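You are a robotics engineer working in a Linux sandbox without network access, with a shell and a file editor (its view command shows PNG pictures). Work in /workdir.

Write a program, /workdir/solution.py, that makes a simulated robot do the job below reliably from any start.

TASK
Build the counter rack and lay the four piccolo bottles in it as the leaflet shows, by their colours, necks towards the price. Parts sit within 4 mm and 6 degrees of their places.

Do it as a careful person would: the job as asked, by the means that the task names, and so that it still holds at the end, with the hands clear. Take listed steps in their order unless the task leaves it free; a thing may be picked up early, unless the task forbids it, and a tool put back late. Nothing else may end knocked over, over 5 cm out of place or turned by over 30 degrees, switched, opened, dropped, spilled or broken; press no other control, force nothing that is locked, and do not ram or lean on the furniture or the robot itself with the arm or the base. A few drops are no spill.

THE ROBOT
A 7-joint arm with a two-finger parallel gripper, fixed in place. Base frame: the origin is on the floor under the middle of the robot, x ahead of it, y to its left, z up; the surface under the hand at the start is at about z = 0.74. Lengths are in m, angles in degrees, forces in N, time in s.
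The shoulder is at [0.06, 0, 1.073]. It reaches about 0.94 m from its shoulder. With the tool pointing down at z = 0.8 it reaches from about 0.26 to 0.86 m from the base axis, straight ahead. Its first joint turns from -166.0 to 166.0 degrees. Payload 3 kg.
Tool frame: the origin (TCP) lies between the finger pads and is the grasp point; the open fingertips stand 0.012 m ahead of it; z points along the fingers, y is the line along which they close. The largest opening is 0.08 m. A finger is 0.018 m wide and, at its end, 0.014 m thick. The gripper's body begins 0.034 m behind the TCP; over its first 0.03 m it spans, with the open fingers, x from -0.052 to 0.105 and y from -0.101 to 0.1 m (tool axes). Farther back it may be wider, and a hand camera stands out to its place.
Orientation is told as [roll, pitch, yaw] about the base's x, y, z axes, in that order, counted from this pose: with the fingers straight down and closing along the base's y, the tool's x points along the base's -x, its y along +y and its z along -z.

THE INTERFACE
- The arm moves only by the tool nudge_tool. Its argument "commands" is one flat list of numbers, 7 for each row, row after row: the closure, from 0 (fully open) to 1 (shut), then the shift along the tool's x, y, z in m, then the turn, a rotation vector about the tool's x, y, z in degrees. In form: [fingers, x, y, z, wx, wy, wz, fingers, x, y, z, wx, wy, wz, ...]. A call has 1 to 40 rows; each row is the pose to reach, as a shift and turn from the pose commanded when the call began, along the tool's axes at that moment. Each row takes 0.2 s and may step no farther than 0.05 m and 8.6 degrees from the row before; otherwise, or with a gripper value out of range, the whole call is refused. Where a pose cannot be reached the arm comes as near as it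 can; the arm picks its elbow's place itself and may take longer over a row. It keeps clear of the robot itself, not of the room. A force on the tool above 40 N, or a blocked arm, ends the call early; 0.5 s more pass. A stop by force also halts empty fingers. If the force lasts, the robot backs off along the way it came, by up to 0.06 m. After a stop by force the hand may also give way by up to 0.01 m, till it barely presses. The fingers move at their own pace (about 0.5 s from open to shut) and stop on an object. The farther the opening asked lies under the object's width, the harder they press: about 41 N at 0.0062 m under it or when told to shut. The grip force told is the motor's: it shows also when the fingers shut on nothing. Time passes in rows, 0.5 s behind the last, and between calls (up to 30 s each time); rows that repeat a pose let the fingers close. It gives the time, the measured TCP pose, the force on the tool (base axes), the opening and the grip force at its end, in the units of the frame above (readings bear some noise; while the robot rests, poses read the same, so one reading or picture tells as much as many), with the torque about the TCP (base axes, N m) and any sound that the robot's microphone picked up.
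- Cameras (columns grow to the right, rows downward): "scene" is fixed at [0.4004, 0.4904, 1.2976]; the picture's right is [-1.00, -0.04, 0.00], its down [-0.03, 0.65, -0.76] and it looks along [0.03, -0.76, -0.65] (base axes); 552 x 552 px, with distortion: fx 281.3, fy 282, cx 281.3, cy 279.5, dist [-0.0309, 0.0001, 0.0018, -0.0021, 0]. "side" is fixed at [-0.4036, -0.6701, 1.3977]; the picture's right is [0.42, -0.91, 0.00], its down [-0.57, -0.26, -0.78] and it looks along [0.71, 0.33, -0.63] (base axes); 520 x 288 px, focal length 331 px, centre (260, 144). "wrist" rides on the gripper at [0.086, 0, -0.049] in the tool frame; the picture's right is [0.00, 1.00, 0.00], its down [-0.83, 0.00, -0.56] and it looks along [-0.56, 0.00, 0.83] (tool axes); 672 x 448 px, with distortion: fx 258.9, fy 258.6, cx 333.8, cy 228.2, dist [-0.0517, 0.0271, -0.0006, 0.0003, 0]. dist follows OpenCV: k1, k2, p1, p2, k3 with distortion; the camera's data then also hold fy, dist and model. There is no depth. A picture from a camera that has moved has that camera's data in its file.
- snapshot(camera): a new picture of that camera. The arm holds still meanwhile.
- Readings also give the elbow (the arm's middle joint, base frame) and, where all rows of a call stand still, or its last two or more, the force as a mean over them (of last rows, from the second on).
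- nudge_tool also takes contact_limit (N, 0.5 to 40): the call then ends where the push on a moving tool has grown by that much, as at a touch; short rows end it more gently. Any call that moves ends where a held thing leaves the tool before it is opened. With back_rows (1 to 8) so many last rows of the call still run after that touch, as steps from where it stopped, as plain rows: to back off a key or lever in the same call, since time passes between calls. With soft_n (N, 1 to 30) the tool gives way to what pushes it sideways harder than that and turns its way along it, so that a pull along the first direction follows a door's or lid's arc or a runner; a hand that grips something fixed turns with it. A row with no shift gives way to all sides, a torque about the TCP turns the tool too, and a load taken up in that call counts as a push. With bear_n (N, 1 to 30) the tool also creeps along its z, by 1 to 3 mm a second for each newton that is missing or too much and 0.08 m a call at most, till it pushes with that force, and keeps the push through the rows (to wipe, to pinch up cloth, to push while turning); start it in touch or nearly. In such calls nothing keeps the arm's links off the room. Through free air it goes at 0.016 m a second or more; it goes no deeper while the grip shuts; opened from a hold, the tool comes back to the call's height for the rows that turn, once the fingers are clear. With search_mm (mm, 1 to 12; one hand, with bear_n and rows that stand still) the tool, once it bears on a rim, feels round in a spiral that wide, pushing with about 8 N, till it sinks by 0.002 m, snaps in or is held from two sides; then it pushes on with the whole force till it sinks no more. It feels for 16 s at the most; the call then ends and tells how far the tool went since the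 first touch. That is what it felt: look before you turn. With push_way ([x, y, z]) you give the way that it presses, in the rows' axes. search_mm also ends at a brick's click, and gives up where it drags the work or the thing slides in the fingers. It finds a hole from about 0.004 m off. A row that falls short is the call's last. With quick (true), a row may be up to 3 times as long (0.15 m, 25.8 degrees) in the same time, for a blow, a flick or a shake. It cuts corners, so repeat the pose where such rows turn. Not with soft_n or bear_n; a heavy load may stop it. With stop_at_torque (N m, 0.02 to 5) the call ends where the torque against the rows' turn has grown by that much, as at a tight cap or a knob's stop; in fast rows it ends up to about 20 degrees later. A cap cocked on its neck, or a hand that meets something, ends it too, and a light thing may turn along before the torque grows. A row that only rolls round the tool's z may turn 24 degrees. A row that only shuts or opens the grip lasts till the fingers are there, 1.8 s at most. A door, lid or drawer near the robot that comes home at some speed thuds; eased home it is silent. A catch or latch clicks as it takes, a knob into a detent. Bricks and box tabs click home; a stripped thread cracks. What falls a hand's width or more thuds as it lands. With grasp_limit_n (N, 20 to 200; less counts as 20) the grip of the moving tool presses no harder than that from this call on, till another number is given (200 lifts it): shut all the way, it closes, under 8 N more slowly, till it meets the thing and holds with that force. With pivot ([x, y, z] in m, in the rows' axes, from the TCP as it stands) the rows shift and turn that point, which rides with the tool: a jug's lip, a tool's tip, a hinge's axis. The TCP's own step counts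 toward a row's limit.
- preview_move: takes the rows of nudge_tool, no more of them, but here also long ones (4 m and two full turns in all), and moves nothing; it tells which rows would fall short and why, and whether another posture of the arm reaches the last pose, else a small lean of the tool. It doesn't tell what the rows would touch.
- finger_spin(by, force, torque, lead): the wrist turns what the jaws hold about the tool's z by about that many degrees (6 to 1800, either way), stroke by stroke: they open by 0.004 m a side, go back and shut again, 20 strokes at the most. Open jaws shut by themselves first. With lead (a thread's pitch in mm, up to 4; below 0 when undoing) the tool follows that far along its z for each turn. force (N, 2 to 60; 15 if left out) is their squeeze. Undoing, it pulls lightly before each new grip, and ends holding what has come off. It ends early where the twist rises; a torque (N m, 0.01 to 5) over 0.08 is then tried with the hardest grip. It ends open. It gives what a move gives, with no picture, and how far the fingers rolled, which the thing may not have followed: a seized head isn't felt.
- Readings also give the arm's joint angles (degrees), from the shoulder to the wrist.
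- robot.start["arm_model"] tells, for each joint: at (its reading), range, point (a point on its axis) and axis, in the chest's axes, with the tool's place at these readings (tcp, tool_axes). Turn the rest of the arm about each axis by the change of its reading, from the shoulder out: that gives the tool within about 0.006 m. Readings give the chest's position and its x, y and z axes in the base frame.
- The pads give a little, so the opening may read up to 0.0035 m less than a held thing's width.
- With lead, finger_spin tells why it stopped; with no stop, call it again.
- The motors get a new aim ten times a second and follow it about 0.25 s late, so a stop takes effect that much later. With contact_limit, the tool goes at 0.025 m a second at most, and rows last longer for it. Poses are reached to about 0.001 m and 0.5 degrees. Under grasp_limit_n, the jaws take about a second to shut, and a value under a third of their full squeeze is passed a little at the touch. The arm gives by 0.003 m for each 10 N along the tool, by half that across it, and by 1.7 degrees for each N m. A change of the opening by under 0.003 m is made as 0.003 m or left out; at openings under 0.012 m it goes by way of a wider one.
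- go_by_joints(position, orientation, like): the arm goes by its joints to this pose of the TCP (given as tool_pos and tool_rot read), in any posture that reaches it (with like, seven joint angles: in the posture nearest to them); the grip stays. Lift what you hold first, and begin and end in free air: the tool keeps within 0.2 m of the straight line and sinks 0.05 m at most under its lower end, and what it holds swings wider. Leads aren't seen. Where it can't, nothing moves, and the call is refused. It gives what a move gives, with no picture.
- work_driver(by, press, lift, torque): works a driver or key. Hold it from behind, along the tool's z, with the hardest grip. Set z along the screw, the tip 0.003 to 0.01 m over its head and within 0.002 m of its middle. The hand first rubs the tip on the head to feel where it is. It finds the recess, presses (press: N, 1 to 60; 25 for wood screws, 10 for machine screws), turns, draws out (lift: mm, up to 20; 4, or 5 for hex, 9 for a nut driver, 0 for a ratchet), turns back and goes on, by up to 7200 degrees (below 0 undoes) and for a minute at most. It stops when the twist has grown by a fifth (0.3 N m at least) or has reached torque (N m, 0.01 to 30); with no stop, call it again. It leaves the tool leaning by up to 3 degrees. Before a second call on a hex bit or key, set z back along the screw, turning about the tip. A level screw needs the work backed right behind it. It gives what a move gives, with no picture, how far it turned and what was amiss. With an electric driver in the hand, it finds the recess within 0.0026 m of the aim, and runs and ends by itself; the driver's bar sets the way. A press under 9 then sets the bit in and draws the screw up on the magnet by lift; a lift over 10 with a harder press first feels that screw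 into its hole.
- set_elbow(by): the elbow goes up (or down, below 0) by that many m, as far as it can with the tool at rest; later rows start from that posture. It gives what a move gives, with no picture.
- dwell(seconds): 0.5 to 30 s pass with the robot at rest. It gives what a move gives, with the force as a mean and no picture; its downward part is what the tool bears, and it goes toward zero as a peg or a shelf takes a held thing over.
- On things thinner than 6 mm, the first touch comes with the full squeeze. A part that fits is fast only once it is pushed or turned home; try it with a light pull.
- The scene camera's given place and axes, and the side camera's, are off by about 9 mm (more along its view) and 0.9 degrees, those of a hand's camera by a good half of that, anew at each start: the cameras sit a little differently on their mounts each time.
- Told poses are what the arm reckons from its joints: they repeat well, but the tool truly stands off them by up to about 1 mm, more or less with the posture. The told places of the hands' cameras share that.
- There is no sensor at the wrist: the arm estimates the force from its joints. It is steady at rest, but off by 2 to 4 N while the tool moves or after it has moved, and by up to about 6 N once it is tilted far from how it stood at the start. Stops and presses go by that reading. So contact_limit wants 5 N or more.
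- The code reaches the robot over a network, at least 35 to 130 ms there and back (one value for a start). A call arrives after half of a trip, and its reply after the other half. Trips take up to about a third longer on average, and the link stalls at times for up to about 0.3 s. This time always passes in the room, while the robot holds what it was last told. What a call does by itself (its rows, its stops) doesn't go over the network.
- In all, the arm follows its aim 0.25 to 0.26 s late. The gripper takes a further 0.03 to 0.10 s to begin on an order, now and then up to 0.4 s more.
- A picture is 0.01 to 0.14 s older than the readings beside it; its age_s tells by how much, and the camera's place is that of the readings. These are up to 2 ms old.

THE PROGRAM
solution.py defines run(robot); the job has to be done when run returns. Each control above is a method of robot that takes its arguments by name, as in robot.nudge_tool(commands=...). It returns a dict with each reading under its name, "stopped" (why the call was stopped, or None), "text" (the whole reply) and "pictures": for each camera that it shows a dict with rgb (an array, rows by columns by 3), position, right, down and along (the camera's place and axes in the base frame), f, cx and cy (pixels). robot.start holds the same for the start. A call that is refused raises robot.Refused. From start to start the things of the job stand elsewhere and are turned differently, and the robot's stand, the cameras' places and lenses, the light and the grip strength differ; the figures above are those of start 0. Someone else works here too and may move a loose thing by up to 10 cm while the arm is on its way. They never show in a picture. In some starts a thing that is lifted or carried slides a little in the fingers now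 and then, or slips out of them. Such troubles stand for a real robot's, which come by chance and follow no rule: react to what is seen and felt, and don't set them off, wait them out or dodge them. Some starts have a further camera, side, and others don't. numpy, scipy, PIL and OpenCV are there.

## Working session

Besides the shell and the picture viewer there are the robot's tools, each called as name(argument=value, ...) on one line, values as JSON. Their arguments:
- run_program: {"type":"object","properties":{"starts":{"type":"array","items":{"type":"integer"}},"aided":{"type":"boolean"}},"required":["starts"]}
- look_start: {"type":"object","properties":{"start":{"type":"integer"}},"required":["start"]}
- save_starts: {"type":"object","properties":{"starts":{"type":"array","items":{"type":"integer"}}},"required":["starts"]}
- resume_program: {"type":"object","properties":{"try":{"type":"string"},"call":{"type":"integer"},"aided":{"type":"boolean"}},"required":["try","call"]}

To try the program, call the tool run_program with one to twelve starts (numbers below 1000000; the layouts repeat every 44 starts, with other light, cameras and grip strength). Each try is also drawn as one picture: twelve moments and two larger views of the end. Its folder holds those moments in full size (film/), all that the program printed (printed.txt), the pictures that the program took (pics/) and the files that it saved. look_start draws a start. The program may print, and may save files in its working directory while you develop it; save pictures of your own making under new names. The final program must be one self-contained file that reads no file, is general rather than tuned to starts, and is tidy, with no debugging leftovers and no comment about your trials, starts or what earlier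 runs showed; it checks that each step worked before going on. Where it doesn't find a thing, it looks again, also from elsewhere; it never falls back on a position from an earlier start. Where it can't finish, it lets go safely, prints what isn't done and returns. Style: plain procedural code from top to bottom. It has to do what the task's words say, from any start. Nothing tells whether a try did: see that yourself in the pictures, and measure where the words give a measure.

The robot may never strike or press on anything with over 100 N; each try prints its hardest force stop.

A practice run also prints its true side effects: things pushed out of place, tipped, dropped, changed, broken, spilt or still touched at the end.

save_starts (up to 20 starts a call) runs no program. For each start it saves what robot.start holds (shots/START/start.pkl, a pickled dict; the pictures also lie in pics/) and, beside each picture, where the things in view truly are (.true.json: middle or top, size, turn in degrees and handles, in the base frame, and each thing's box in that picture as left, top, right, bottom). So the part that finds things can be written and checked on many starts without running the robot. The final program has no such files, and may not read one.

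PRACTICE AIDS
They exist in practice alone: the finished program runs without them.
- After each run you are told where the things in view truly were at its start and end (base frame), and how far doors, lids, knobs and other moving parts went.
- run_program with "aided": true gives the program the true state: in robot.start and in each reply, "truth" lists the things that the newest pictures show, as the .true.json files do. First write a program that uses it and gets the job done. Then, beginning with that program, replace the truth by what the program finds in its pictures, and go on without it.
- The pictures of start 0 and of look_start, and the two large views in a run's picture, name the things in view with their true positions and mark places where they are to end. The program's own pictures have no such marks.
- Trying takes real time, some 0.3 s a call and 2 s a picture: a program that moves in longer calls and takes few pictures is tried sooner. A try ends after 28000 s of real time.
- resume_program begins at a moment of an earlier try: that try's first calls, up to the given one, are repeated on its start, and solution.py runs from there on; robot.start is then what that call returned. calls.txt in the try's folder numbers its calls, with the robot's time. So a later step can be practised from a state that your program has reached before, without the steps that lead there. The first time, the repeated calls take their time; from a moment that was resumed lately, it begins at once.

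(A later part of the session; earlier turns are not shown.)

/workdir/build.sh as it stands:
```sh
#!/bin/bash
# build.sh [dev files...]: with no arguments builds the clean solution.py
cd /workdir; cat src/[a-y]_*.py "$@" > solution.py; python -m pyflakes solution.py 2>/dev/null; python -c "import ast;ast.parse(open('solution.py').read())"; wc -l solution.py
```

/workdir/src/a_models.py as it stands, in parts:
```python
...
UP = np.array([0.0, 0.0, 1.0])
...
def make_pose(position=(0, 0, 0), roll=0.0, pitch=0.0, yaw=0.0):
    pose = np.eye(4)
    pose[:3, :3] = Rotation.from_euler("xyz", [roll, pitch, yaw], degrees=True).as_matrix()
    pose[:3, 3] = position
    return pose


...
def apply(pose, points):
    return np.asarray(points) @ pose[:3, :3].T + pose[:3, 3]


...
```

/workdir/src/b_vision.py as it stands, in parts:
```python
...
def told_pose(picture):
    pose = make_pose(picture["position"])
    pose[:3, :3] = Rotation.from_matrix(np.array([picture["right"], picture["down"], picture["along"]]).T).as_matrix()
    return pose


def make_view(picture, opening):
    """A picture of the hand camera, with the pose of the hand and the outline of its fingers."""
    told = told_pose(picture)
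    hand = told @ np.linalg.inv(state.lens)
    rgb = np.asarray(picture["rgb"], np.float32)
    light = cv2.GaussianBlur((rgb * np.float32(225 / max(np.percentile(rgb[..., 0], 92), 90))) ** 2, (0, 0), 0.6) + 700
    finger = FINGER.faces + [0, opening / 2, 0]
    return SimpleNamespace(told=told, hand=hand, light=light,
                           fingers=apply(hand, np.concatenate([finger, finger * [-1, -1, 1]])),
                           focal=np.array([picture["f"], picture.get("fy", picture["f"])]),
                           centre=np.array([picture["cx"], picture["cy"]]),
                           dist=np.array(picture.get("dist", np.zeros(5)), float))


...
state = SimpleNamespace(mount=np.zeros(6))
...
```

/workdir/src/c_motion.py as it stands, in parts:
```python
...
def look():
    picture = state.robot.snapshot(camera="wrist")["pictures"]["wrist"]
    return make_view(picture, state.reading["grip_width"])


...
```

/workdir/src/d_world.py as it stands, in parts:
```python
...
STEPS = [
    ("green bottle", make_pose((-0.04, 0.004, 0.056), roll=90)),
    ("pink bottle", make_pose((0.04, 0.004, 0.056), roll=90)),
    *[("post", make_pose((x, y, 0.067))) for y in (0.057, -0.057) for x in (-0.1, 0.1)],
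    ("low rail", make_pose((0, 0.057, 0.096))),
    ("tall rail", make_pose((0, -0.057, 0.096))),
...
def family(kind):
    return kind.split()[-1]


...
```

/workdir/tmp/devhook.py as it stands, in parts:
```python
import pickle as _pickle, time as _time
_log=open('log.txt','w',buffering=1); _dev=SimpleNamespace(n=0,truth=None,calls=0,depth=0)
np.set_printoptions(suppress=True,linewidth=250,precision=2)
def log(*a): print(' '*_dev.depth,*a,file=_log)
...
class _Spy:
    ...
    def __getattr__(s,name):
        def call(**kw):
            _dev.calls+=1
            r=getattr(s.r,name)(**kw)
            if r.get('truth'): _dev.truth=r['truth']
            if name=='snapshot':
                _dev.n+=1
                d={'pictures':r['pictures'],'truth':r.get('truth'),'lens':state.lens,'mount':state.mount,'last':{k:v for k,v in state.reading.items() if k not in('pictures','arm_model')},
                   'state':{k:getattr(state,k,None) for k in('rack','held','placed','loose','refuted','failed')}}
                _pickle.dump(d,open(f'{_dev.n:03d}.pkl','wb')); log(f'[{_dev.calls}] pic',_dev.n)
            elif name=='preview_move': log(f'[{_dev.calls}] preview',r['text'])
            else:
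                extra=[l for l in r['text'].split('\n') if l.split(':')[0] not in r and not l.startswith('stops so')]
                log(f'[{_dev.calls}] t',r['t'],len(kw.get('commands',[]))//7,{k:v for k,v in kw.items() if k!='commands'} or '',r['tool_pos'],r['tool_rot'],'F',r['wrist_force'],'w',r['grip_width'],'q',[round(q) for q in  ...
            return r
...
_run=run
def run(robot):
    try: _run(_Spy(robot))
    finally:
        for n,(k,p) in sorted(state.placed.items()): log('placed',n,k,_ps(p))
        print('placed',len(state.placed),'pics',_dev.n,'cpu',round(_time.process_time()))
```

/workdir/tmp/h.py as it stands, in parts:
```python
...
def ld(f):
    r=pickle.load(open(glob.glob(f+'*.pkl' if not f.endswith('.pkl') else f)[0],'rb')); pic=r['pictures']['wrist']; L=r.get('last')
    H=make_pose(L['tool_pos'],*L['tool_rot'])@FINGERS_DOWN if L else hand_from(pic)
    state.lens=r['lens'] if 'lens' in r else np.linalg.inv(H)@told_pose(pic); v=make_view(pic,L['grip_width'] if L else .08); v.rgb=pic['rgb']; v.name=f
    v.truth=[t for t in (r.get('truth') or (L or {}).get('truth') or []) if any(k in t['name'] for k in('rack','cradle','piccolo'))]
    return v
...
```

```bash
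cd /workdir && cat tmp/ev.py; cat runs/011_start44/printed.txt; ls -la runs/011_start44/ | head; du -sh runs; df -h . | tail -1; for s in 47 51; do grep -v '^ *\[' runs/011_start$s/log.txt | grep -E '> pick|placed|survey|False|None' | cut -c1-120; done
```

```text
import pickle,glob,sys,numpy as np
from scipy.spatial.transform import Rotation as Rot
for d in sys.argv[1:]:
    fs=sorted(glob.glob(d+'/[0-9]*.pkl')); prev=None; held=None; out=[]
    for f in fs:
        r=pickle.load(open(f,'rb')); L=r['last']; T=[t for t in (r.get('truth') or L['truth']) if t['name'] not in('leaflet','parts board')]
        n=f.split('/')[-1][:-4]; tcp=np.array(L['tool_pos']); R=Rot.from_euler('z',L['tool_rot'][2],degrees=True).as_matrix()
        if n.endswith('grip'): held=min(range(len(T)),key=lambda i:np.linalg.norm(T[i]['centre']-tcp)); rel0=R.T@(T[held]['centre']-tcp); t0=T[held]['tilt']
        if n.endswith('down'): 
            pass
        if held is not None and n.split('_')[1] in('lift','over','hover'):
            rel=R.T@(T[held]['centre']-tcp)
            if np.linalg.norm(rel-rel0)>0.0025 or abs(T[held]['tilt']-t0)>1: out.append(f"{n} {T[held]['name']} slid {((rel-rel0)*1000).round()} tilt {T[held]['tilt']} w {L['grip_width']} F {L['gripper_force']}"); rel0=rel; t0=T[held]['tilt']
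        if prev:
            for i,(a,b) in enumerate(zip(prev,T)):
                if i!=held and np.linalg.norm(np.subtract(a['centre'],b['centre']))>0.003: out.append(f"{n} {b['name']} moved {a['centre']} {a['yaw']}-> {b['centre']} {b['yaw']}")
        if n.endswith('done'): held=None
        prev=T
    print(d); [print('   ',o) for o in out]
placed 10 pics 79 cpu 32
total 83612
drwxr-xr-x  4 agent agent    4096 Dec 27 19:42 .
drwxr-xr-x 31 agent agent    4096 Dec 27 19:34 ..
-rw-r--r--  1 agent agent  908290 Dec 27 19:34 001.pkl
-rw-r--r--  1 agent agent  990915 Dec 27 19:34 002.pkl
-rw-r--r--  1 agent agent  990918 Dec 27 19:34 003.pkl
-rw-r--r--  1 agent agent  991166 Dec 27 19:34 004.pkl
-rw-r--r--  1 agent agent  991175 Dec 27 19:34 005.pkl
-rw-r--r--  1 agent agent  990667 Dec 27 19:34 006.pkl
-rw-r--r--  1 agent agent 1047411 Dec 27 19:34 007.pkl
1.7G	runs
/dev/vda        252G  3.2G   78G   4% /
 > survey
 < survey None cpu6.1 
 > pick plan 7.8 #0 o0.061 green bottle(375.8 685.2 773.1 | 90.0 0.1 39.6) m+0.16/84 inhand(20.0 0.0 0.0 | -90.0 0.0 -90
 > pick plan 8.7 #1 o0.061 pink bottle(318.7 638.4 772.5 | 89.5 -0.0 39.3) m+0.21/87 inhand(20.0 0.0 0.0 | -90.0 0.0 -90
 > pick plan 2.8 #4 o0.036 post(708.0 338.9 801.1 | 0.5 -0.5 -0.0) m+0.16/48 inhand(0.0 -0.0 17.0 | 180.0 0.0 -105.0)
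 > pick plan 2.3 #2 o0.036 post(748.8 295.5 800.7 | 0.2 -0.5 -0.0) m+0.13/46 inhand(0.0 -0.0 17.0 | -180.0 0.0 -105.0)
 > pick plan 4.5 #5 o0.036 post(789.7 252.1 800.7 | 0.4 -0.8 0.0) m+0.12/44 inhand(0.0 -0.0 17.0 | -180.0 0.0 -90.0)
 > pick plan 6.0 #3 o0.036 post(830.4 208.5 800.3 | -0.1 -0.6 -0.0) m+0.15/45 inhand(3.0 0.0 16.7 | 170.3 2.6 -75.2)
 > pick plan 3.5 #6 o0.036 low rail(705.4 213.7 747.1 | 0.3 -0.1 133.2) m+0.04/177 inhand(-0.0 0.0 17.0 | 180.0 0.0 -0.0
 > pick plan 4.8 #7 o0.036 tall rail(639.1 151.8 748.0 | 0.3 -0.0 133.2) m+0.07/198 inhand(-0.0 0.0 23.0 | 180.0 0.0 -0.
 > pick plan 8.4 #8 o0.061 pink bottle(203.6 543.8 772.1 | 89.4 0.0 39.4) m+0.19/95 inhand(20.0 0.0 0.0 | -90.0 0.0 -90.
 > pick plan 6.1 #9 o0.061 green bottle(261.3 591.2 771.9 | 89.4 0.2 39.2) m+0.18/90 inhand(20.0 0.0 0.0 | -90.0 0.0 -90
 placed 0 green bottle (-40.0 1.8 56.8 | 89.5 0.6 0.0)
 placed 1 pink bottle (40.1 2.6 56.5 | 89.7 -0.0 -0.1)
 placed 2 post (-100.7 57.3 67.5 | 0.2 0.1 -0.0)
 placed 3 post (101.5 58.0 67.9 | -0.3 0.2 0.3)
 placed 4 post (-100.5 -57.1 67.3 | -0.2 0.1 -0.0)
 placed 5 post (101.4 -56.8 67.9 | -0.1 0.2 -0.0)
 placed 6 low rail (0.1 57.7 96.2 | -0.3 0.4 -0.4)
 placed 7 tall rail (-0.3 -56.7 96.7 | -0.1 0.2 -0.1)
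 placed 8 pink bottle (-39.9 1.8 136.9 | 89.7 0.4 -0.3)
 placed 9 green bottle (40.2 2.0 137.3 | 89.4 0.3 -0.2)
 > survey
 < survey None cpu6.2 
 > pick plan 11.2 #0 o0.061 green bottle(650.0 487.0 772.8 | 90.2 0.1 4.5) m+0.20/83 inhand(-20.0 0.0 -0.0 | -90.0 0.0 9
 > pick plan 11.7 #1 o0.061 pink bottle(576.4 482.4 772.1 | 90.4 -0.1 4.3) m+0.20/86 inhand(-20.0 -0.0 0.0 | -90.0 8.0 9
 > pick plan 2.6 #4 o0.036 post(634.1 -148.8 801.4 | -0.0 0.0 0.0) m+0.18/45 inhand(0.0 -0.0 17.0 | -180.0 0.0 -60.0)
 > pick plan 2.8 #2 o0.036 post(624.3 -207.5 800.9 | -0.3 -0.1 0.0) m+0.17/44 inhand(-0.0 0.0 17.0 | -180.0 0.0 -105.0)
 > pick plan 5.1 #5 o0.036 post(614.5 -266.9 800.2 | 0.1 0.3 -0.0) m+0.14/45 inhand(-0.0 -0.0 17.0 | -180.0 0.0 -75.0)
 > pick plan 5.4 #3 o0.036 post(604.8 -326.6 798.9 | 0.3 0.3 -0.0) m+0.17/45 inhand(0.0 0.0 17.0 | -180.0 0.0 -75.0)
 > pick plan 4.5 #6 o0.036 low rail(530.5 -223.3 745.8 | 0.4 0.8 80.5) m+0.19/190 inhand(0.0 0.0 17.0 | 180.0 0.0 -0.0)
 > pick plan 5.4 #7 o0.036 tall rail(441.8 -207.8 748.0 | -0.1 0.1 80.5) m+0.20/223 inhand(0.0 0.0 23.0 | 180.0 0.0 -0.0
 > pick plan 11.4 #8 o0.061 pink bottle(427.6 472.0 773.7 | 89.9 -0.1 4.0) m+0.18/93 inhand(20.0 0.0 0.0 | -90.0 0.0 -90
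 > pick plan 9.8 #9 o0.061 green bottle(501.7 476.9 772.7 | 89.7 0.0 4.1) m+0.22/88 inhand(20.0 -0.0 0.0 | -90.0 0.0 -90
 placed 0 green bottle (-39.9 4.9 56.7 | 90.1 0.2 -0.2)
 placed 1 pink bottle (40.2 4.9 56.4 | 90.0 0.0 0.0)
 placed 2 post (-99.9 57.2 67.9 | -0.2 0.4 0.0)
 placed 3 post (99.7 57.0 67.5 | 0.5 0.3 -0.0)
 placed 4 post (-99.8 -56.4 67.7 | -0.2 0.1 -0.0)
 placed 5 post (100.7 -56.7 67.2 | -0.0 0.2 -0.1)
 placed 6 low rail (0.1 56.8 96.6 | 0.4 0.1 -0.1)
 placed 7 tall rail (0.4 -57.0 97.1 | -0.4 0.0 -0.1)
 placed 8 pink bottle (-39.7 4.8 137.4 | 89.4 0.1 -0.0)
 placed 9 green bottle (40.5 4.2 137.5 | 89.2 0.0 -0.1)
```

```bash
cd /workdir && python - <<'EOF'
import re
def sub(f,a,b):
    s=open(f).read(); assert s.count(a)==1,(f,a,s.count(a)); open(f,'w').write(s.replace(a,b))
sub('src/b_vision.py','''def make_view(picture, opening):
    """A picture of the hand camera, with the pose of the hand and the outline of its fingers."""
    told = told_pose(picture)
    hand = told @ np.linalg.inv(state.lens)
''','''def make_view(picture, hand, opening):
    """A picture of the hand camera, with the pose of the hand and the outline of its fingers."""
''')
sub('src/b_vision.py','SimpleNamespace(told=told, hand=hand,','SimpleNamespace(told=hand @ state.lens, hand=hand,')
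sub('src/c_motion.py','make_view(picture, state.reading["grip_width"])','make_view(picture, state.hand, state.reading["grip_width"])')
sub('tmp/h.py',"make_view(pic,L['grip_width']","make_view(pic,H,L['grip_width']")
sub('tmp/devhook.py',"""        print('placed',len(state.placed),'pics',_dev.n,'cpu',round(_time.process_time()))""",
"""        print('placed',len(state.placed),'pics',_dev.n,'cpu',round(_time.process_time()),_verdict())
def _verdict():
    T=_dev.truth or []; P=[t for t in T if 'plinth' in t['name']]
    if not P: return ''
    R=np.linalg.inv(make_pose(np.array(P[0]['centre'])-[0,0,.027],yaw=P[0]['yaw'])); out=[]
    for k,p in STEPS:
        c=p[:3,3]+UP*{'low rail':.013,'tall rail':.019}.get(k,0)
        out.append(min([np.linalg.norm(apply(R,t['centre'])-c) for t in T if family(k) in t['name']]+[.099]))
    return 'err '+' '.join(f'{e*1000:.0f}' for e in out)
def _watch(T):
    for t in T:
        same=[o for o in _dev.seen if o['name']==t['name']]
        d=min([np.linalg.norm(np.subtract(o['centre'],t['centre'])) for o in same]+[9])
        if d>.003 and np.linalg.norm(state.hand[:3,3]-t['centre'])>(.045 if state.held else 0): log('TRUTH',t['name'],t['centre'],t['yaw'],t['tilt'],f'{d*1000:.0f}')
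        if d>.003: _dev.seen.append(t)""")
sub('tmp/devhook.py',"if r.get('truth'): _dev.truth=r['truth']","if r.get('truth'): _dev.truth=r['truth']\n            if name=='snapshot' and r.get('truth'): _watch(r['truth'])")
sub('tmp/devhook.py',"_dev=SimpleNamespace(n=0,","_dev=SimpleNamespace(seen=[],n=0,")
sub('tmp/devhook.py',"    try: _run(_Spy(robot))","    _dev.seen+=robot.start.get('truth') or []\n    try: _run(_Spy(robot))")
EOF
./build.sh tmp/devhook.py; cat > tmp/sm.sh <<'EOF'
#!/bin/bash
# short digest of the logs
for d in "$@"; do echo "== $d $(cat $d/printed.txt | tr '\n' ' ' | cut -c1-200)"; grep -v '^ *\[' $d/log.txt | grep -E '> survey|> find_rack|< (pick|place|lower_into|measure_hold|calibrate_on_rack|find_rack|stand_up|inspect_rack) False|line_up None|put_back|stand_up|plans \[\]' | cut -c1-90 | uniq -c | head -${N:-14}; echo "picks $(grep -c '> pick' $d/log.txt) search $(grep -c search_mm $d/log.txt)"; done
EOF
chmod +x tmp/sm.sh
```

```text
1068 solution.py
```

run_program(starts=[6,8,45,46,48,49,53,54], aided=true)

```text
start 6: the program ran to its end; ended at 496 s after 369 calls; force stops 0; side effects: none; picture: runs/012_start6/film.png
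truly, at the start (base frame, m): rack plinth middle [0.437, 0.395, 0.767], turned -150.0 degrees; rack post middle [0.691, 0.348, 0.798], turned -47.0 degrees; rack post middle [0.732, 0.305, 0.798], turned -47.0 degrees; rack post middle [0.774, 0.261, 0.798], turned -47.0 degrees; rack post middle [0.815, 0.218, 0.798], turned -47.0 degrees; low cradle rail middle [0.688, 0.221, 0.762], turned -47.0 degrees; tall cradle rail middle [0.622, 0.159, 0.768], turned -47.0 degrees; piccolo bottle middle [0.225, 0.597, 0.775], turned 47.0 degrees; piccolo bottle middle [0.175, 0.543, 0.775], turned 47.0 degrees; piccolo bottle middle [0.276, 0.651, 0.775], turned 47.0 degrees; piccolo bottle middle [0.327, 0.705, 0.775], turned 47.0 degrees; parts board middle [0.251, 0.621, 0.747], turned -43.0 degrees
truly, at the end (base frame, m): rack plinth middle [0.437, 0.396, 0.767], turned -150.0 degrees; rack post middle [0.495, 0.495, 0.807], turned -31.0 degrees; rack post middle [0.321, 0.395, 0.807], turned -26.0 degrees; rack post middle [0.552, 0.396, 0.807], turned -12.0 degrees; rack post middle [0.378, 0.297, 0.807], turned -18.0 degrees; low cradle rail middle [0.465, 0.346, 0.849], turned 30.0 degrees; tall cradle rail middle [0.408, 0.445, 0.855], turned 30.0 degrees; piccolo bottle middle [0.404, 0.373, 0.876], turned -150.0 degrees; piccolo bottle middle [0.473, 0.413, 0.876], turned -150.0 degrees; piccolo bottle middle [0.405, 0.371, 0.796], turned -150.0 degrees; piccolo bottle middle [0.473, 0.413, 0.796], turned -150.0 degrees; parts board middle [0.68, 0.214, 0.754], turned -47.0 degrees; leaflet middle [0.712, 0.588, 0.873], turned -42.0 degrees; parts board middle [0.251, 0.621, 0.747], turned -43.0 degrees
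placed 10 pics 80 cpu 40 err 1 2 1 1 0 1 1 1 1 1

start 8: the program ran to its end; ended at 484 s after 338 calls; force stops 0; side effects: none; picture: runs/012_start8/film.png
truly, at the start (base frame, m): rack plinth middle [0.332, 0.383, 0.767], turned 174.0 degrees; rack post middle [0.635, 0.286, 0.798], turned -49.0 degrees; rack post middle [0.674, 0.241, 0.798], turned -49.0 degrees; rack post middle [0.714, 0.196, 0.798], turned -49.0 degrees; rack post middle [0.754, 0.151, 0.798], turned -49.0 degrees; low cradle rail middle [0.627, 0.159, 0.762], turned -49.0 degrees; tall cradle rail middle [0.559, 0.099, 0.768], turned -49.0 degrees; piccolo bottle middle [0.061, 0.599, 0.775], turned 47.0 degrees; piccolo bottle middle [0.011, 0.545, 0.775], turned 47.0 degrees; piccolo bottle middle [0.112, 0.653, 0.775], turned 47.0 degrees; piccolo bottle middle [0.162, 0.707, 0.775], turned 47.0 degrees; parts board middle [0.619, 0.152, 0.754], turned -49.0 degrees
truly, at the end (base frame, m): rack plinth middle [0.331, 0.382, 0.767], turned 175.0 degrees; rack post middle [0.436, 0.43, 0.807], turned -5.0 degrees; rack post middle [0.425, 0.317, 0.807], turned -30.0 degrees; rack post middle [0.226, 0.335, 0.807], turned -54.0 degrees; rack post middle [0.237, 0.449, 0.807], turned 24.0 degrees; low cradle rail middle [0.326, 0.326, 0.849], turned -5.0 degrees; tall cradle rail middle [0.336, 0.439, 0.855], turned -5.0 degrees; piccolo bottle middle [0.37, 0.375, 0.796], turned 175.0 degrees; piccolo bottle middle [0.291, 0.382, 0.796], turned 175.0 degrees; piccolo bottle middle [0.371, 0.376, 0.876], turned 175.0 degrees; piccolo bottle middle [0.291, 0.384, 0.876], turned 175.0 degrees; leaflet middle [0.524, 0.647, 0.873], turned -46.0 degrees
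placed 10 pics 78 cpu 41 err 1 1 1 1 0 2 1 0 2 3

start 45: the program ran to its end; ended at 402 s after 307 calls; force stops 0; side effects: none; picture: runs/012_start45/film.png
truly, at the start (base frame, m): rack plinth middle [0.376, 0.492, 0.767], turned 26.0 degrees; rack post middle [0.616, 0.401, 0.798], turned -43.0 degrees; rack post middle [0.66, 0.361, 0.798], turned -43.0 degrees; rack post middle [0.704, 0.32, 0.798], turned -43.0 degrees; rack post middle [0.748, 0.279, 0.798], turned -43.0 degrees; low cradle rail middle [0.649, 0.308, 0.762], turned -44.0 degrees; tall cradle rail middle [0.56, 0.208, 0.768], turned -43.0 degrees; piccolo bottle middle [0.151, 0.688, 0.775], turned 38.0 degrees; piccolo bottle middle [0.092, 0.642, 0.775], turned 38.0 degrees; piccolo bottle middle [0.209, 0.733, 0.775], turned 38.0 degrees; piccolo bottle middle [0.268, 0.778, 0.775], turned 38.0 degrees; parts board middle [0.614, 0.267, 0.754], turned -43.0 degrees
truly, at the end (base frame, m): rack plinth middle [0.376, 0.491, 0.767], turned 26.0 degrees; rack post middle [0.441, 0.586, 0.807], turned -22.0 degrees; rack post middle [0.49, 0.484, 0.807], turned -32.0 degrees; rack post middle [0.31, 0.396, 0.807], turned -6.0 degrees; rack post middle [0.261, 0.499, 0.807], turned -8.0 degrees; low cradle rail middle [0.351, 0.543, 0.849], turned 26.0 degrees; tall cradle rail middle [0.4, 0.441, 0.855], turned 26.0 degrees; piccolo bottle middle [0.338, 0.477, 0.796], turned 26.0 degrees; piccolo bottle middle [0.41, 0.512, 0.796], turned 26.0 degrees; piccolo bottle middle [0.338, 0.477, 0.876], turned 26.0 degrees; piccolo bottle middle [0.41, 0.512, 0.876], turned 26.0 degrees; leaflet middle [0.546, 0.787, 0.873], turned -37.0 degrees; parts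 board middle [0.18, 0.708, 0.747], turned -52.0 degrees; parts board middle [0.614, 0.267, 0.754], turned -43.0 degrees
placed 10 pics 67 cpu 30 err 0 0 1 0 1 1 1 2 0 0

start 46: the program ran to its end; ended at 412 s after 313 calls; force stops 0; side effects: none; picture: runs/012_start46/film.png
truly, at the start (base frame, m): rack plinth middle [0.432, 0.426, 0.767], turned 122.0 degrees; rack post middle [0.636, 0.317, 0.798], turned -47.0 degrees; rack post middle [0.677, 0.273, 0.798], turned -47.0 degrees; rack post middle [0.718, 0.229, 0.798], turned -47.0 degrees; rack post middle [0.76, 0.186, 0.798], turned -47.0 degrees; low cradle rail middle [0.635, 0.169, 0.762], turned -60.0 degrees; tall cradle rail middle [0.567, 0.128, 0.768], turned -47.0 degrees; piccolo bottle middle [0.168, 0.601, 0.775], turned 49.0 degrees; piccolo bottle middle [0.119, 0.545, 0.775], turned 49.0 degrees; piccolo bottle middle [0.217, 0.656, 0.775], turned 49.0 degrees; piccolo bottle middle [0.266, 0.712, 0.775], turned 49.0 degrees; parts board middle [0.193, 0.626, 0.747], turned -41.0 degrees; leaflet middle [0.606, 0.647, 0.873], turned -52.0 degrees
truly, at the end (base frame, m): rack plinth middle [0.432, 0.426, 0.767], turned 122.0 degrees; rack post middle [0.428, 0.541, 0.807], turned 1.0 degrees; rack post middle [0.533, 0.371, 0.807], turned -9.0 degrees; rack post middle [0.435, 0.311, 0.807], turned 11.0 degrees; rack post middle [0.33, 0.482, 0.807], turned 30.0 degrees; low cradle rail middle [0.383, 0.396, 0.849], turned 122.0 degrees; tall cradle rail middle [0.481, 0.456, 0.855], turned 122.0 degrees; piccolo bottle middle [0.409, 0.459, 0.876], turned 121.0 degrees; piccolo bottle middle [0.45, 0.39, 0.876], turned 121.0 degrees; piccolo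 bottle middle [0.408, 0.459, 0.796], turned 122.0 degrees; piccolo bottle middle [0.45, 0.39, 0.796], turned 122.0 degrees; leaflet middle [0.606, 0.647, 0.873], turned -52.0 degrees; parts board middle [0.193, 0.626, 0.747], turned -41.0 degrees
placed 10 pics 67 cpu 30 err 0 1 2 2 1 1 1 1 0 2

start 48: the program ran to its end; ended at 455 s after 364 calls; force stops 0; side effects: none; picture: runs/012_start48/film.png
truly, at the start (base frame, m): rack plinth middle [0.369, 0.429, 0.767], turned -20.0 degrees; rack post middle [0.582, 0.347, 0.798], turned -40.0 degrees; rack post middle [0.628, 0.308, 0.798], turned -40.0 degrees; rack post middle [0.674, 0.27, 0.798], turned -40.0 degrees; rack post middle [0.721, 0.232, 0.798], turned -40.0 degrees; low cradle rail middle [0.576, 0.219, 0.762], turned 138.0 degrees; tall cradle rail middle [0.536, 0.151, 0.768], turned -40.0 degrees; piccolo bottle middle [0.117, 0.637, 0.775], turned 37.0 degrees; piccolo bottle middle [0.058, 0.593, 0.775], turned 37.0 degrees; piccolo bottle middle [0.176, 0.682, 0.775], turned 37.0 degrees; piccolo bottle middle [0.236, 0.726, 0.775], turned 37.0 degrees; parts board middle [0.587, 0.212, 0.754], turned -40.0 degrees
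truly, at the end (base frame, m): rack plinth middle [0.369, 0.429, 0.767], turned -20.0 degrees; rack post middle [0.482, 0.449, 0.807], turned -47.0 degrees; rack post middle [0.444, 0.342, 0.807], turned 2.0 degrees; rack post middle [0.294, 0.516, 0.807], turned -53.0 degrees; rack post middle [0.256, 0.409, 0.807], turned -4.0 degrees; low cradle rail middle [0.388, 0.482, 0.849], turned 160.0 degrees; tall cradle rail middle [0.35, 0.375, 0.855], turned -20.0 degrees; piccolo bottle middle [0.333, 0.447, 0.796], turned -20.0 degrees; piccolo bottle middle [0.408, 0.42, 0.796], turned -20.0 degrees; piccolo bottle middle [0.333, 0.446, 0.876], turned -20.0 degrees; piccolo bottle middle [0.408, 0.419, 0.876], turned -20.0 degrees; leaflet middle [0.664, 0.615, 0.873], turned -59.0 degrees; parts board middle [0.587, 0.212, 0.754], turned -40.0 degrees
placed 10 pics 79 cpu 39 err 1 1 1 1 1 1 1 1 0 0

start 49: the program ran to its end; ended at 430 s after 312 calls; force stops 0; side effects: none; picture: runs/012_start49/film.png
truly, at the start (base frame, m): rack plinth middle [0.398, 0.39, 0.767], turned 78.0 degrees; rack post middle [0.619, 0.301, 0.798], turned -44.0 degrees; rack post middle [0.663, 0.259, 0.798], turned -44.0 degrees; rack post middle [0.706, 0.218, 0.798], turned -44.0 degrees; rack post middle [0.749, 0.176, 0.798], turned -44.0 degrees; low cradle rail middle [0.616, 0.184, 0.762], turned -63.0 degrees; tall cradle rail middle [0.56, 0.108, 0.768], turned -44.0 degrees; piccolo bottle middle [0.188, 0.61, 0.775], turned 46.0 degrees; piccolo bottle middle [0.137, 0.556, 0.775], turned 46.0 degrees; piccolo bottle middle [0.239, 0.663, 0.775], turned 46.0 degrees; piccolo bottle middle [0.29, 0.716, 0.775], turned 46.0 degrees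; parts board middle [0.214, 0.634, 0.747], turned -44.0 degrees; leaflet middle [0.644, 0.658, 0.873], turned -51.0 degrees
truly, at the end (base frame, m): rack plinth middle [0.398, 0.387, 0.767], turned 78.0 degrees; rack post middle [0.475, 0.473, 0.807], turned 6.0 degrees; rack post middle [0.364, 0.497, 0.807], turned -4.0 degrees; rack post middle [0.432, 0.278, 0.807], turned -14.0 degrees; rack post middle [0.321, 0.302, 0.807], turned -14.0 degrees; low cradle rail middle [0.343, 0.399, 0.849], turned -102.0 degrees; tall cradle rail middle [0.453, 0.375, 0.855], turned 77.0 degrees; piccolo bottle middle [0.387, 0.349, 0.796], turned 78.0 degrees; piccolo bottle middle [0.402, 0.427, 0.796], turned 78.0 degrees; piccolo bottle middle [0.385, 0.349, 0.876], turned 78.0 degrees; piccolo bottle middle [0.404, 0.427, 0.876], turned 78.0 degrees; parts board middle [0.214, 0.634, 0.747], turned -44.0 degrees; leaflet middle [0.644, 0.658, 0.873], turned -51.0 degrees
placed 10 pics 67 cpu 30 err 1 0 1 1 1 0 1 1 1 2

start 53: the program ran to its end; ended at 443 s after 319 calls; force stops 0; side effects: none; picture: runs/012_start53/film.png
truly, at the start (base frame, m): rack plinth middle [0.441, 0.424, 0.767], turned -130.0 degrees; rack post middle [0.651, 0.292, 0.798], turned -46.0 degrees; rack post middle [0.693, 0.249, 0.798], turned -46.0 degrees; rack post middle [0.735, 0.206, 0.798], turned -46.0 degrees; rack post middle [0.777, 0.163, 0.798], turned -46.0 degrees; low cradle rail middle [0.65, 0.165, 0.762], turned -46.0 degrees; tall cradle rail middle [0.575, 0.113, 0.768], turned 157.0 degrees; piccolo bottle middle [0.17, 0.597, 0.775], turned 49.0 degrees; piccolo bottle middle [0.121, 0.542, 0.775], turned 49.0 degrees; piccolo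 bottle middle [0.219, 0.653, 0.775], turned 49.0 degrees; piccolo bottle middle [0.268, 0.708, 0.775], turned 49.0 degrees; parts board middle [0.643, 0.158, 0.754], turned -46.0 degrees
truly, at the end (base frame, m): rack plinth middle [0.441, 0.423, 0.767], turned -130.0 degrees; rack post middle [0.549, 0.464, 0.807], turned -6.0 degrees; rack post middle [0.461, 0.536, 0.807], turned 12.0 degrees; rack post middle [0.333, 0.382, 0.807], turned -27.0 degrees; rack post middle [0.421, 0.31, 0.807], turned -4.0 degrees; low cradle rail middle [0.485, 0.387, 0.849], turned 50.0 degrees; tall cradle rail middle [0.397, 0.46, 0.855], turned -130.0 degrees; piccolo bottle middle [0.42, 0.389, 0.876], turned -130.0 degrees; piccolo bottle middle [0.47, 0.452, 0.876], turned -130.0 degrees; piccolo bottle middle [0.418, 0.39, 0.796], turned -130.0 degrees; piccolo bottle middle [0.469, 0.452, 0.796], turned -130.0 degrees; leaflet middle [0.72, 0.54, 0.873], turned -49.0 degrees; parts board middle [0.643, 0.158, 0.754], turned -46.0 degrees
placed 10 pics 67 cpu 29 err 1 0 1 1 1 1 1 0 1 2

start 54: the program ran to its end; ended at 412 s after 328 calls; force stops 0; side effects: none; picture: runs/012_start54/film.png
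truly, at the start (base frame, m): rack plinth middle [0.366, 0.414, 0.767], turned 10.0 degrees; rack post middle [0.635, 0.353, 0.798], turned -45.0 degrees; rack post middle [0.677, 0.311, 0.798], turned -45.0 degrees; rack post middle [0.72, 0.268, 0.798], turned -45.0 degrees; rack post middle [0.763, 0.226, 0.798], turned -45.0 degrees; low cradle rail middle [0.636, 0.225, 0.762], turned -45.0 degrees; tall cradle rail middle [0.572, 0.161, 0.768], turned -45.0 degrees; piccolo bottle middle [0.149, 0.626, 0.775], turned 41.0 degrees; piccolo bottle middle [0.093, 0.578, 0.775], turned 41.0 degrees; piccolo bottle middle [0.204, 0.675, 0.775], turned 41.0 degrees; piccolo bottle middle [0.259, 0.724, 0.775], turned 41.0 degrees; parts board middle [0.176, 0.648, 0.747], turned -49.0 degrees
truly, at the end (base frame, m): rack plinth middle [0.366, 0.414, 0.767], turned 10.0 degrees; rack post middle [0.454, 0.487, 0.807], turned -6.0 degrees; rack post middle [0.474, 0.374, 0.807], turned -2.0 degrees; rack post middle [0.277, 0.341, 0.807], turned -11.0 degrees; rack post middle [0.258, 0.453, 0.807], turned -22.0 degrees; low cradle rail middle [0.356, 0.47, 0.849], turned 10.0 degrees; tall cradle rail middle [0.376, 0.358, 0.855], turned 10.0 degrees; piccolo bottle middle [0.326, 0.411, 0.796], turned 10.0 degrees; piccolo bottle middle [0.404, 0.426, 0.796], turned 10.0 degrees; piccolo bottle middle [0.326, 0.411, 0.876], turned 10.0 degrees; piccolo bottle middle [0.405, 0.424, 0.876], turned 10.0 degrees; leaflet middle [0.605, 0.666, 0.873], turned -46.0 degrees; parts board middle [0.177, 0.649, 0.747], turned -49.0 degrees; parts board middle [0.629, 0.218, 0.754], turned -45.0 degrees
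placed 10 pics 73 cpu 34 err 0 1 0 1 1 1 0 0 0 1
```

```bash
cd /workdir && tmp/sm.sh runs/012_start*
```

```text
== runs/012_start45 placed 10 pics 67 cpu 30 err 0 0 1 0 1 1 1 2 0 0 
      1  > find_rack [45, 0, -45 ..7]
      1  > survey
picks 10 search 1
== runs/012_start46 placed 10 pics 67 cpu 30 err 0 1 2 2 1 1 1 1 0 2 
      1  > find_rack [45, 0, -45 ..7]
      1  > survey
picks 10 search 0
== runs/012_start48 placed 10 pics 79 cpu 39 err 1 1 1 1 1 1 1 1 0 0 
      1  > find_rack [45, 0, -45 ..7]
      1  > survey
      1  < pick False cpu0.2 
      1  > survey [0.04 0.61 0.81]
picks 12 search 0
== runs/012_start49 placed 10 pics 67 cpu 30 err 1 0 1 1 1 0 1 1 1 2 
      1  > find_rack [45, 0, -45 ..7]
      1  > survey
picks 10 search 2
== runs/012_start53 placed 10 pics 67 cpu 29 err 1 0 1 1 1 1 1 0 1 2 
      1  > find_rack [45, 0, -45 ..7]
      1  > survey
picks 10 search 2
== runs/012_start54 placed 10 pics 73 cpu 34 err 0 1 0 1 1 1 0 0 0 1 
      1  > find_rack [45, 0, -45 ..7]
      1  < calibrate_on_rack False cpu1.1 (array([0., 0., 0., 0., 0., 0.]), '(370.4 421.2 737.0 | 
      1  > find_rack [45, 0, -45 ..7]
      1  > survey
picks 10 search 0
== runs/012_start6 placed 10 pics 80 cpu 40 err 1 2 1 1 0 1 1 1 1 1 
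      1  > find_rack [45, 0, -45 ..7]
      1  > survey
      1  < pick False cpu0.1 
      1  > survey [0.77 0.26 0.85]
      1  < plans []  
      1  > survey
      1   < line_up None  
      1  < place False cpu0.0 
      1  > survey [0.21 0.61 0.93]
      1  < pick False cpu0.1 
      1  > survey [0.19 0.57 0.81]
picks 13 search 0
== runs/012_start8 placed 10 pics 78 cpu 41 err 1 1 1 1 0 2 1 0 2 3 
      1  > find_rack [45, 0, -45 ..7]
      1  > survey
      1  < pick False cpu0.2 
      1  > survey [0.15 0.72 0.81]
picks 11 search 1
```

```bash
cd /workdir && ctx(){ grep -n -m${5:-1} "$2" $1/log.txt | tail -1 | cut -d: -f1 | { read n; sed -n "$((n-$3)),$((n+$4))p" $1/log.txt | sed 's/ q \[[^]]*\]//' | cut -c1-170; }; echo; }; ctx runs/012_start48 '< pick False' 14 0; ctx runs/012_start8 '< pick False' 14 0; ctx runs/012_start6 '< pick False' 14 0;  ctx runs/012_start6 'line_up None' 14 0; grep TRUTH runs/012_start6/log.txt | cut -c1-100 | tail -32
```

```text
  [47] t 71.9 2  [0.3382, 0.4663, 0.8946] [-0.2, 0.4, 70.4] F [-1.7, 0.7, 0.1] w 0.0795  
  [48] t 74.4 10  [0.0445, 0.6093, 0.8931] [0.2, 1.1, 126.7] F [-1.1, 3.3, -0.8] w 0.0795  
  [49] t 75.6 3  [0.0454, 0.609, 0.8489] [-0.2, 0.3, 126.7] F [-1.2, 0.3, -1.2] w 0.0795  
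  [50] pic 14
  < best_fit pink bottle(57.2 592.6 776.2 | 89.6 -0.1 36.6) m+0.09/182  
  [51] t 77.1 3  [0.0455, 0.6089, 0.849] [-0.2, 0.3, 126.7] F [-1.3, 0.3, -1.5] w 0.0607  
  [52] t 78.2 2  [0.0461, 0.6094, 0.8158] [0.0, 0.6, 126.8] F [-1.7, 1.1, -1.6] w 0.0607  
  [53] t 79.2 2  [0.0447, 0.609, 0.817] [0.0, 0.5, 126.7] F [-1.0, 1.9, -1.8] w 0.0607  
  [54] t 80.1 2  [0.0455, 0.6088, 0.8154] [0.1, 0.2, 126.4] F [-1.4, 2.3, -1.4] w 0.0607  
  [55] t 82.5 9 {'contact_limit': 12} [0.0453, 0.6081, 0.7762] [0.2, 0.2, 126.4] F [1.1, 2.1, -0.5] w 0.0607  
  [56] pic 15
  < best_fit pink bottle(57.0 592.9 776.9 | 90.1 -0.0 36.7) m+0.13/129  
  [57] t 84.0 3  [0.0455, 0.6081, 0.7763] [0.2, 0.2, 126.4] F [1.9, 0.9, 0.5] w 0.0514  
  [58] t 86.2 5  [0.0448, 0.6078, 0.813] [0.2, 0.2, 126.5] F [0.6, 1.0, -1.5] w 0.0 STOP stopped in row 5: the held thing left the tool; the commanded pose is now the mea
 < pick False cpu0.2 

 < plans [plan 11.0 #0 o0.061 green bottle(163.2 707.9 772.1 | 90.6 0.0 47.0) m+0.10/83 inhand(-20.0 0.0 0.0 | -90.0 8.0 90.0), plan 11.2 #0 o0.061 green bottle(163.2 707
 > pick plan 11.0 #0 o0.061 green bottle(163.2 707.9 772.1 | 90.6 0.0 47.0) m+0.10/83 inhand(-20.0 0.0 0.0 | -90.0 8.0 90.0)
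  [18] t 42.6 19  [0.157, 0.7297, 0.924] [-8.0, 0.3, -43.2] F [1.3, -0.3, 0.6] w 0.0799  
  [19] t 43.9 3  [0.1568, 0.7289, 0.8453] [-8.0, 0.7, -42.6] F [0.2, 0.9, 0.4] w 0.0799  
  [20] pic 8
  < best_fit green bottle(163.1 706.7 774.4 | 89.7 0.1 47.4) m+0.05/212  
  [21] t 45.6 3  [0.157, 0.7291, 0.8457] [-7.9, 0.7, -42.6] F [-0.4, 1.1, 1.0] w 0.0608  
  [22] t 46.6 2  [0.1513, 0.7241, 0.8142] [-8.0, -0.2, -42.7] F [1.2, 0.8, 1.2] w 0.0608  
  [23] t 47.6 2  [0.1523, 0.7245, 0.8141] [-8.1, -0.2, -42.7] F [0.8, 1.3, 1.9] w 0.0608  
  [24] t 50.3 10 {'contact_limit': 12} [0.1486, 0.7206, 0.7741] [-8.1, -0.2, -42.7] F [1.7, -0.7, 1.0] w 0.0608  
  [25] pic 9
  < best_fit green bottle(163.0 705.8 774.0 | 90.0 0.2 47.4) m-0.11/156  
  [26] t 51.9 3  [0.1485, 0.7204, 0.7741] [-8.1, -0.2, -42.7] F [2.0, 0.0, 0.7] w 0.0515  
  [27] t 53.6 5  [0.1493, 0.7229, 0.8125] [-7.6, -0.2, -42.8] F [1.0, -0.2, 1.7] w 0.0 STOP stopped in row 5: the held thing left the tool; the commanded pose is now the 
 < pick False cpu0.2 

  [112] t 162.0 11  [0.7698, 0.2583, 0.9229] [0.2, -0.7, 5.2] F [-1.0, 0.9, 1.6] w 0.0799  
  [113] t 163.0 2  [0.7702, 0.2591, 0.8936] [0.2, -0.6, 4.7] F [-1.9, 0.2, 0.7] w 0.0799  
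  TRUTH filter sheet [0.998, -0.044, 0.81] -45.0 0 9000
  TRUTH inlet plate [1.112, 0.069, 0.813] -45.0 0 9000
  TRUTH filter sheet [1.025, -0.071, 0.81] -45.0 0 38
  [114] pic 26
  < best_fit post(772.0 259.8 799.2 | -0.2 -0.4 -0.1) m-0.00/104  
  [115] t 164.5 3  [0.7704, 0.2593, 0.8932] [0.2, -0.6, 4.7] F [-1.5, 0.0, 0.8] w 0.0355  
  [116] t 165.4 2  [0.7712, 0.2598, 0.8562] [-0.1, -0.3, 5.2] F [0.7, 0.3, 0.3] w 0.0355  
  [117] t 167.8 9 {'contact_limit': 12} [0.7724, 0.2597, 0.8165] [-0.1, -0.3, 5.2] F [0.3, -0.1, 1.0] w 0.0355  
  [118] pic 27
  < best_fit post(773.3 259.8 797.8 | -0.0 -0.2 -0.1) m-0.08/155  
  [119] t 169.3 3  [0.7724, 0.2597, 0.8164] [-0.1, -0.3, 5.2] F [-0.5, 0.8, 1.4] w 0.0192  
  [120] t 171.1 5  [0.7724, 0.2606, 0.8524] [-0.1, -0.4, 5.2] F [-0.1, 0.5, 2.9] w 0.0 STOP stopped in row 5: the held thing left the tool; the commanded pose is now the 
 < pick False cpu0.1 

  [310] t 417.9 2  [0.2109, 0.6094, 0.8145] [-0.1, 0.6, 136.5] F [-0.1, 0.6, -1.3] w 0.061  
  [311] t 418.8 2  [0.2119, 0.6103, 0.8146] [-0.1, 0.6, 136.5] F [-1.4, 0.9, 0.6] w 0.061  
  [312] t 419.8 2  [0.2111, 0.6109, 0.8158] [-0.1, 0.6, 136.5] F [0.0, 1.6, 0.3] w 0.061  
  [313] t 422.4 10 {'contact_limit': 12} [0.2115, 0.6093, 0.7748] [0.0, 0.6, 137.0] F [-0.6, 0.0, 1.0] w 0.061  
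  [314] pic 69
  < best_fit green bottle(225.5 596.5 775.4 | 90.0 0.2 46.7) m+0.14/129  
  [315] t 423.9 3  [0.2113, 0.6093, 0.7747] [0.4, 0.6, 137.0] F [-0.9, 0.2, 1.1] w 0.0516  
  [316] t 425.4 5  [0.2115, 0.6089, 0.8095] [0.4, 0.6, 137.0] F [-0.9, 0.8, -4.0] w 0.0516  
  [317] pic 70
   < best_fit green bottle(225.4 596.0 810.0 | 89.9 0.0 46.6) m+0.18/129  
  < measure_hold True  (19.0 -0.1 -0.3 | -89.5 0.4 -89.6)
 < pick True cpu0.2 
 > place 9
   [318] t 426.9 5  [0.2116, 0.6091, 0.9346] [0.2, 0.6, 137.0] F [-0.5, 1.7, 1.0] w 0.0 STOP stopped in row 4: the held thing left the tool; the commanded pose is now the
  < line_up None  

  TRUTH leaflet [0.712, 0.588, 0.873] -42.0 0 9000
  TRUTH parts board [0.68, 0.214, 0.754] -47.0 0 591
  TRUTH piccolo bottle [0.473, 0.413, 0.796] -150.0 90 22
  TRUTH piccolo bottle [0.405, 0.371, 0.796] -150.0 90 21
  TRUTH rack post [0.495, 0.494, 0.807] -31.0 0 21
  TRUTH filter sheet [0.998, -0.044, 0.81] -45.0 0 9000
  TRUTH inlet plate [1.112, 0.069, 0.813] -45.0 0 9000
  TRUTH filter sheet [1.025, -0.071, 0.81] -45.0 0 38
  TRUTH rack post [0.552, 0.396, 0.807] -12.0 0 22
  TRUTH rack post [0.321, 0.395, 0.807] -26.0 0 23
  TRUTH rack post [0.378, 0.296, 0.807] -18.0 0 21
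  TRUTH low cradle rail [0.465, 0.346, 0.849] 30.0 0 21
  TRUTH tall cradle rail [0.409, 0.445, 0.855] 30.0 0 21
  TRUTH piccolo bottle [0.473, 0.413, 0.876] -150.0 90 21
  TRUTH piccolo bottle [0.205, 0.557, 0.775] 26.0 93 33
  TRUTH piccolo bottle [0.404, 0.373, 0.876] -150.0 90 19
```

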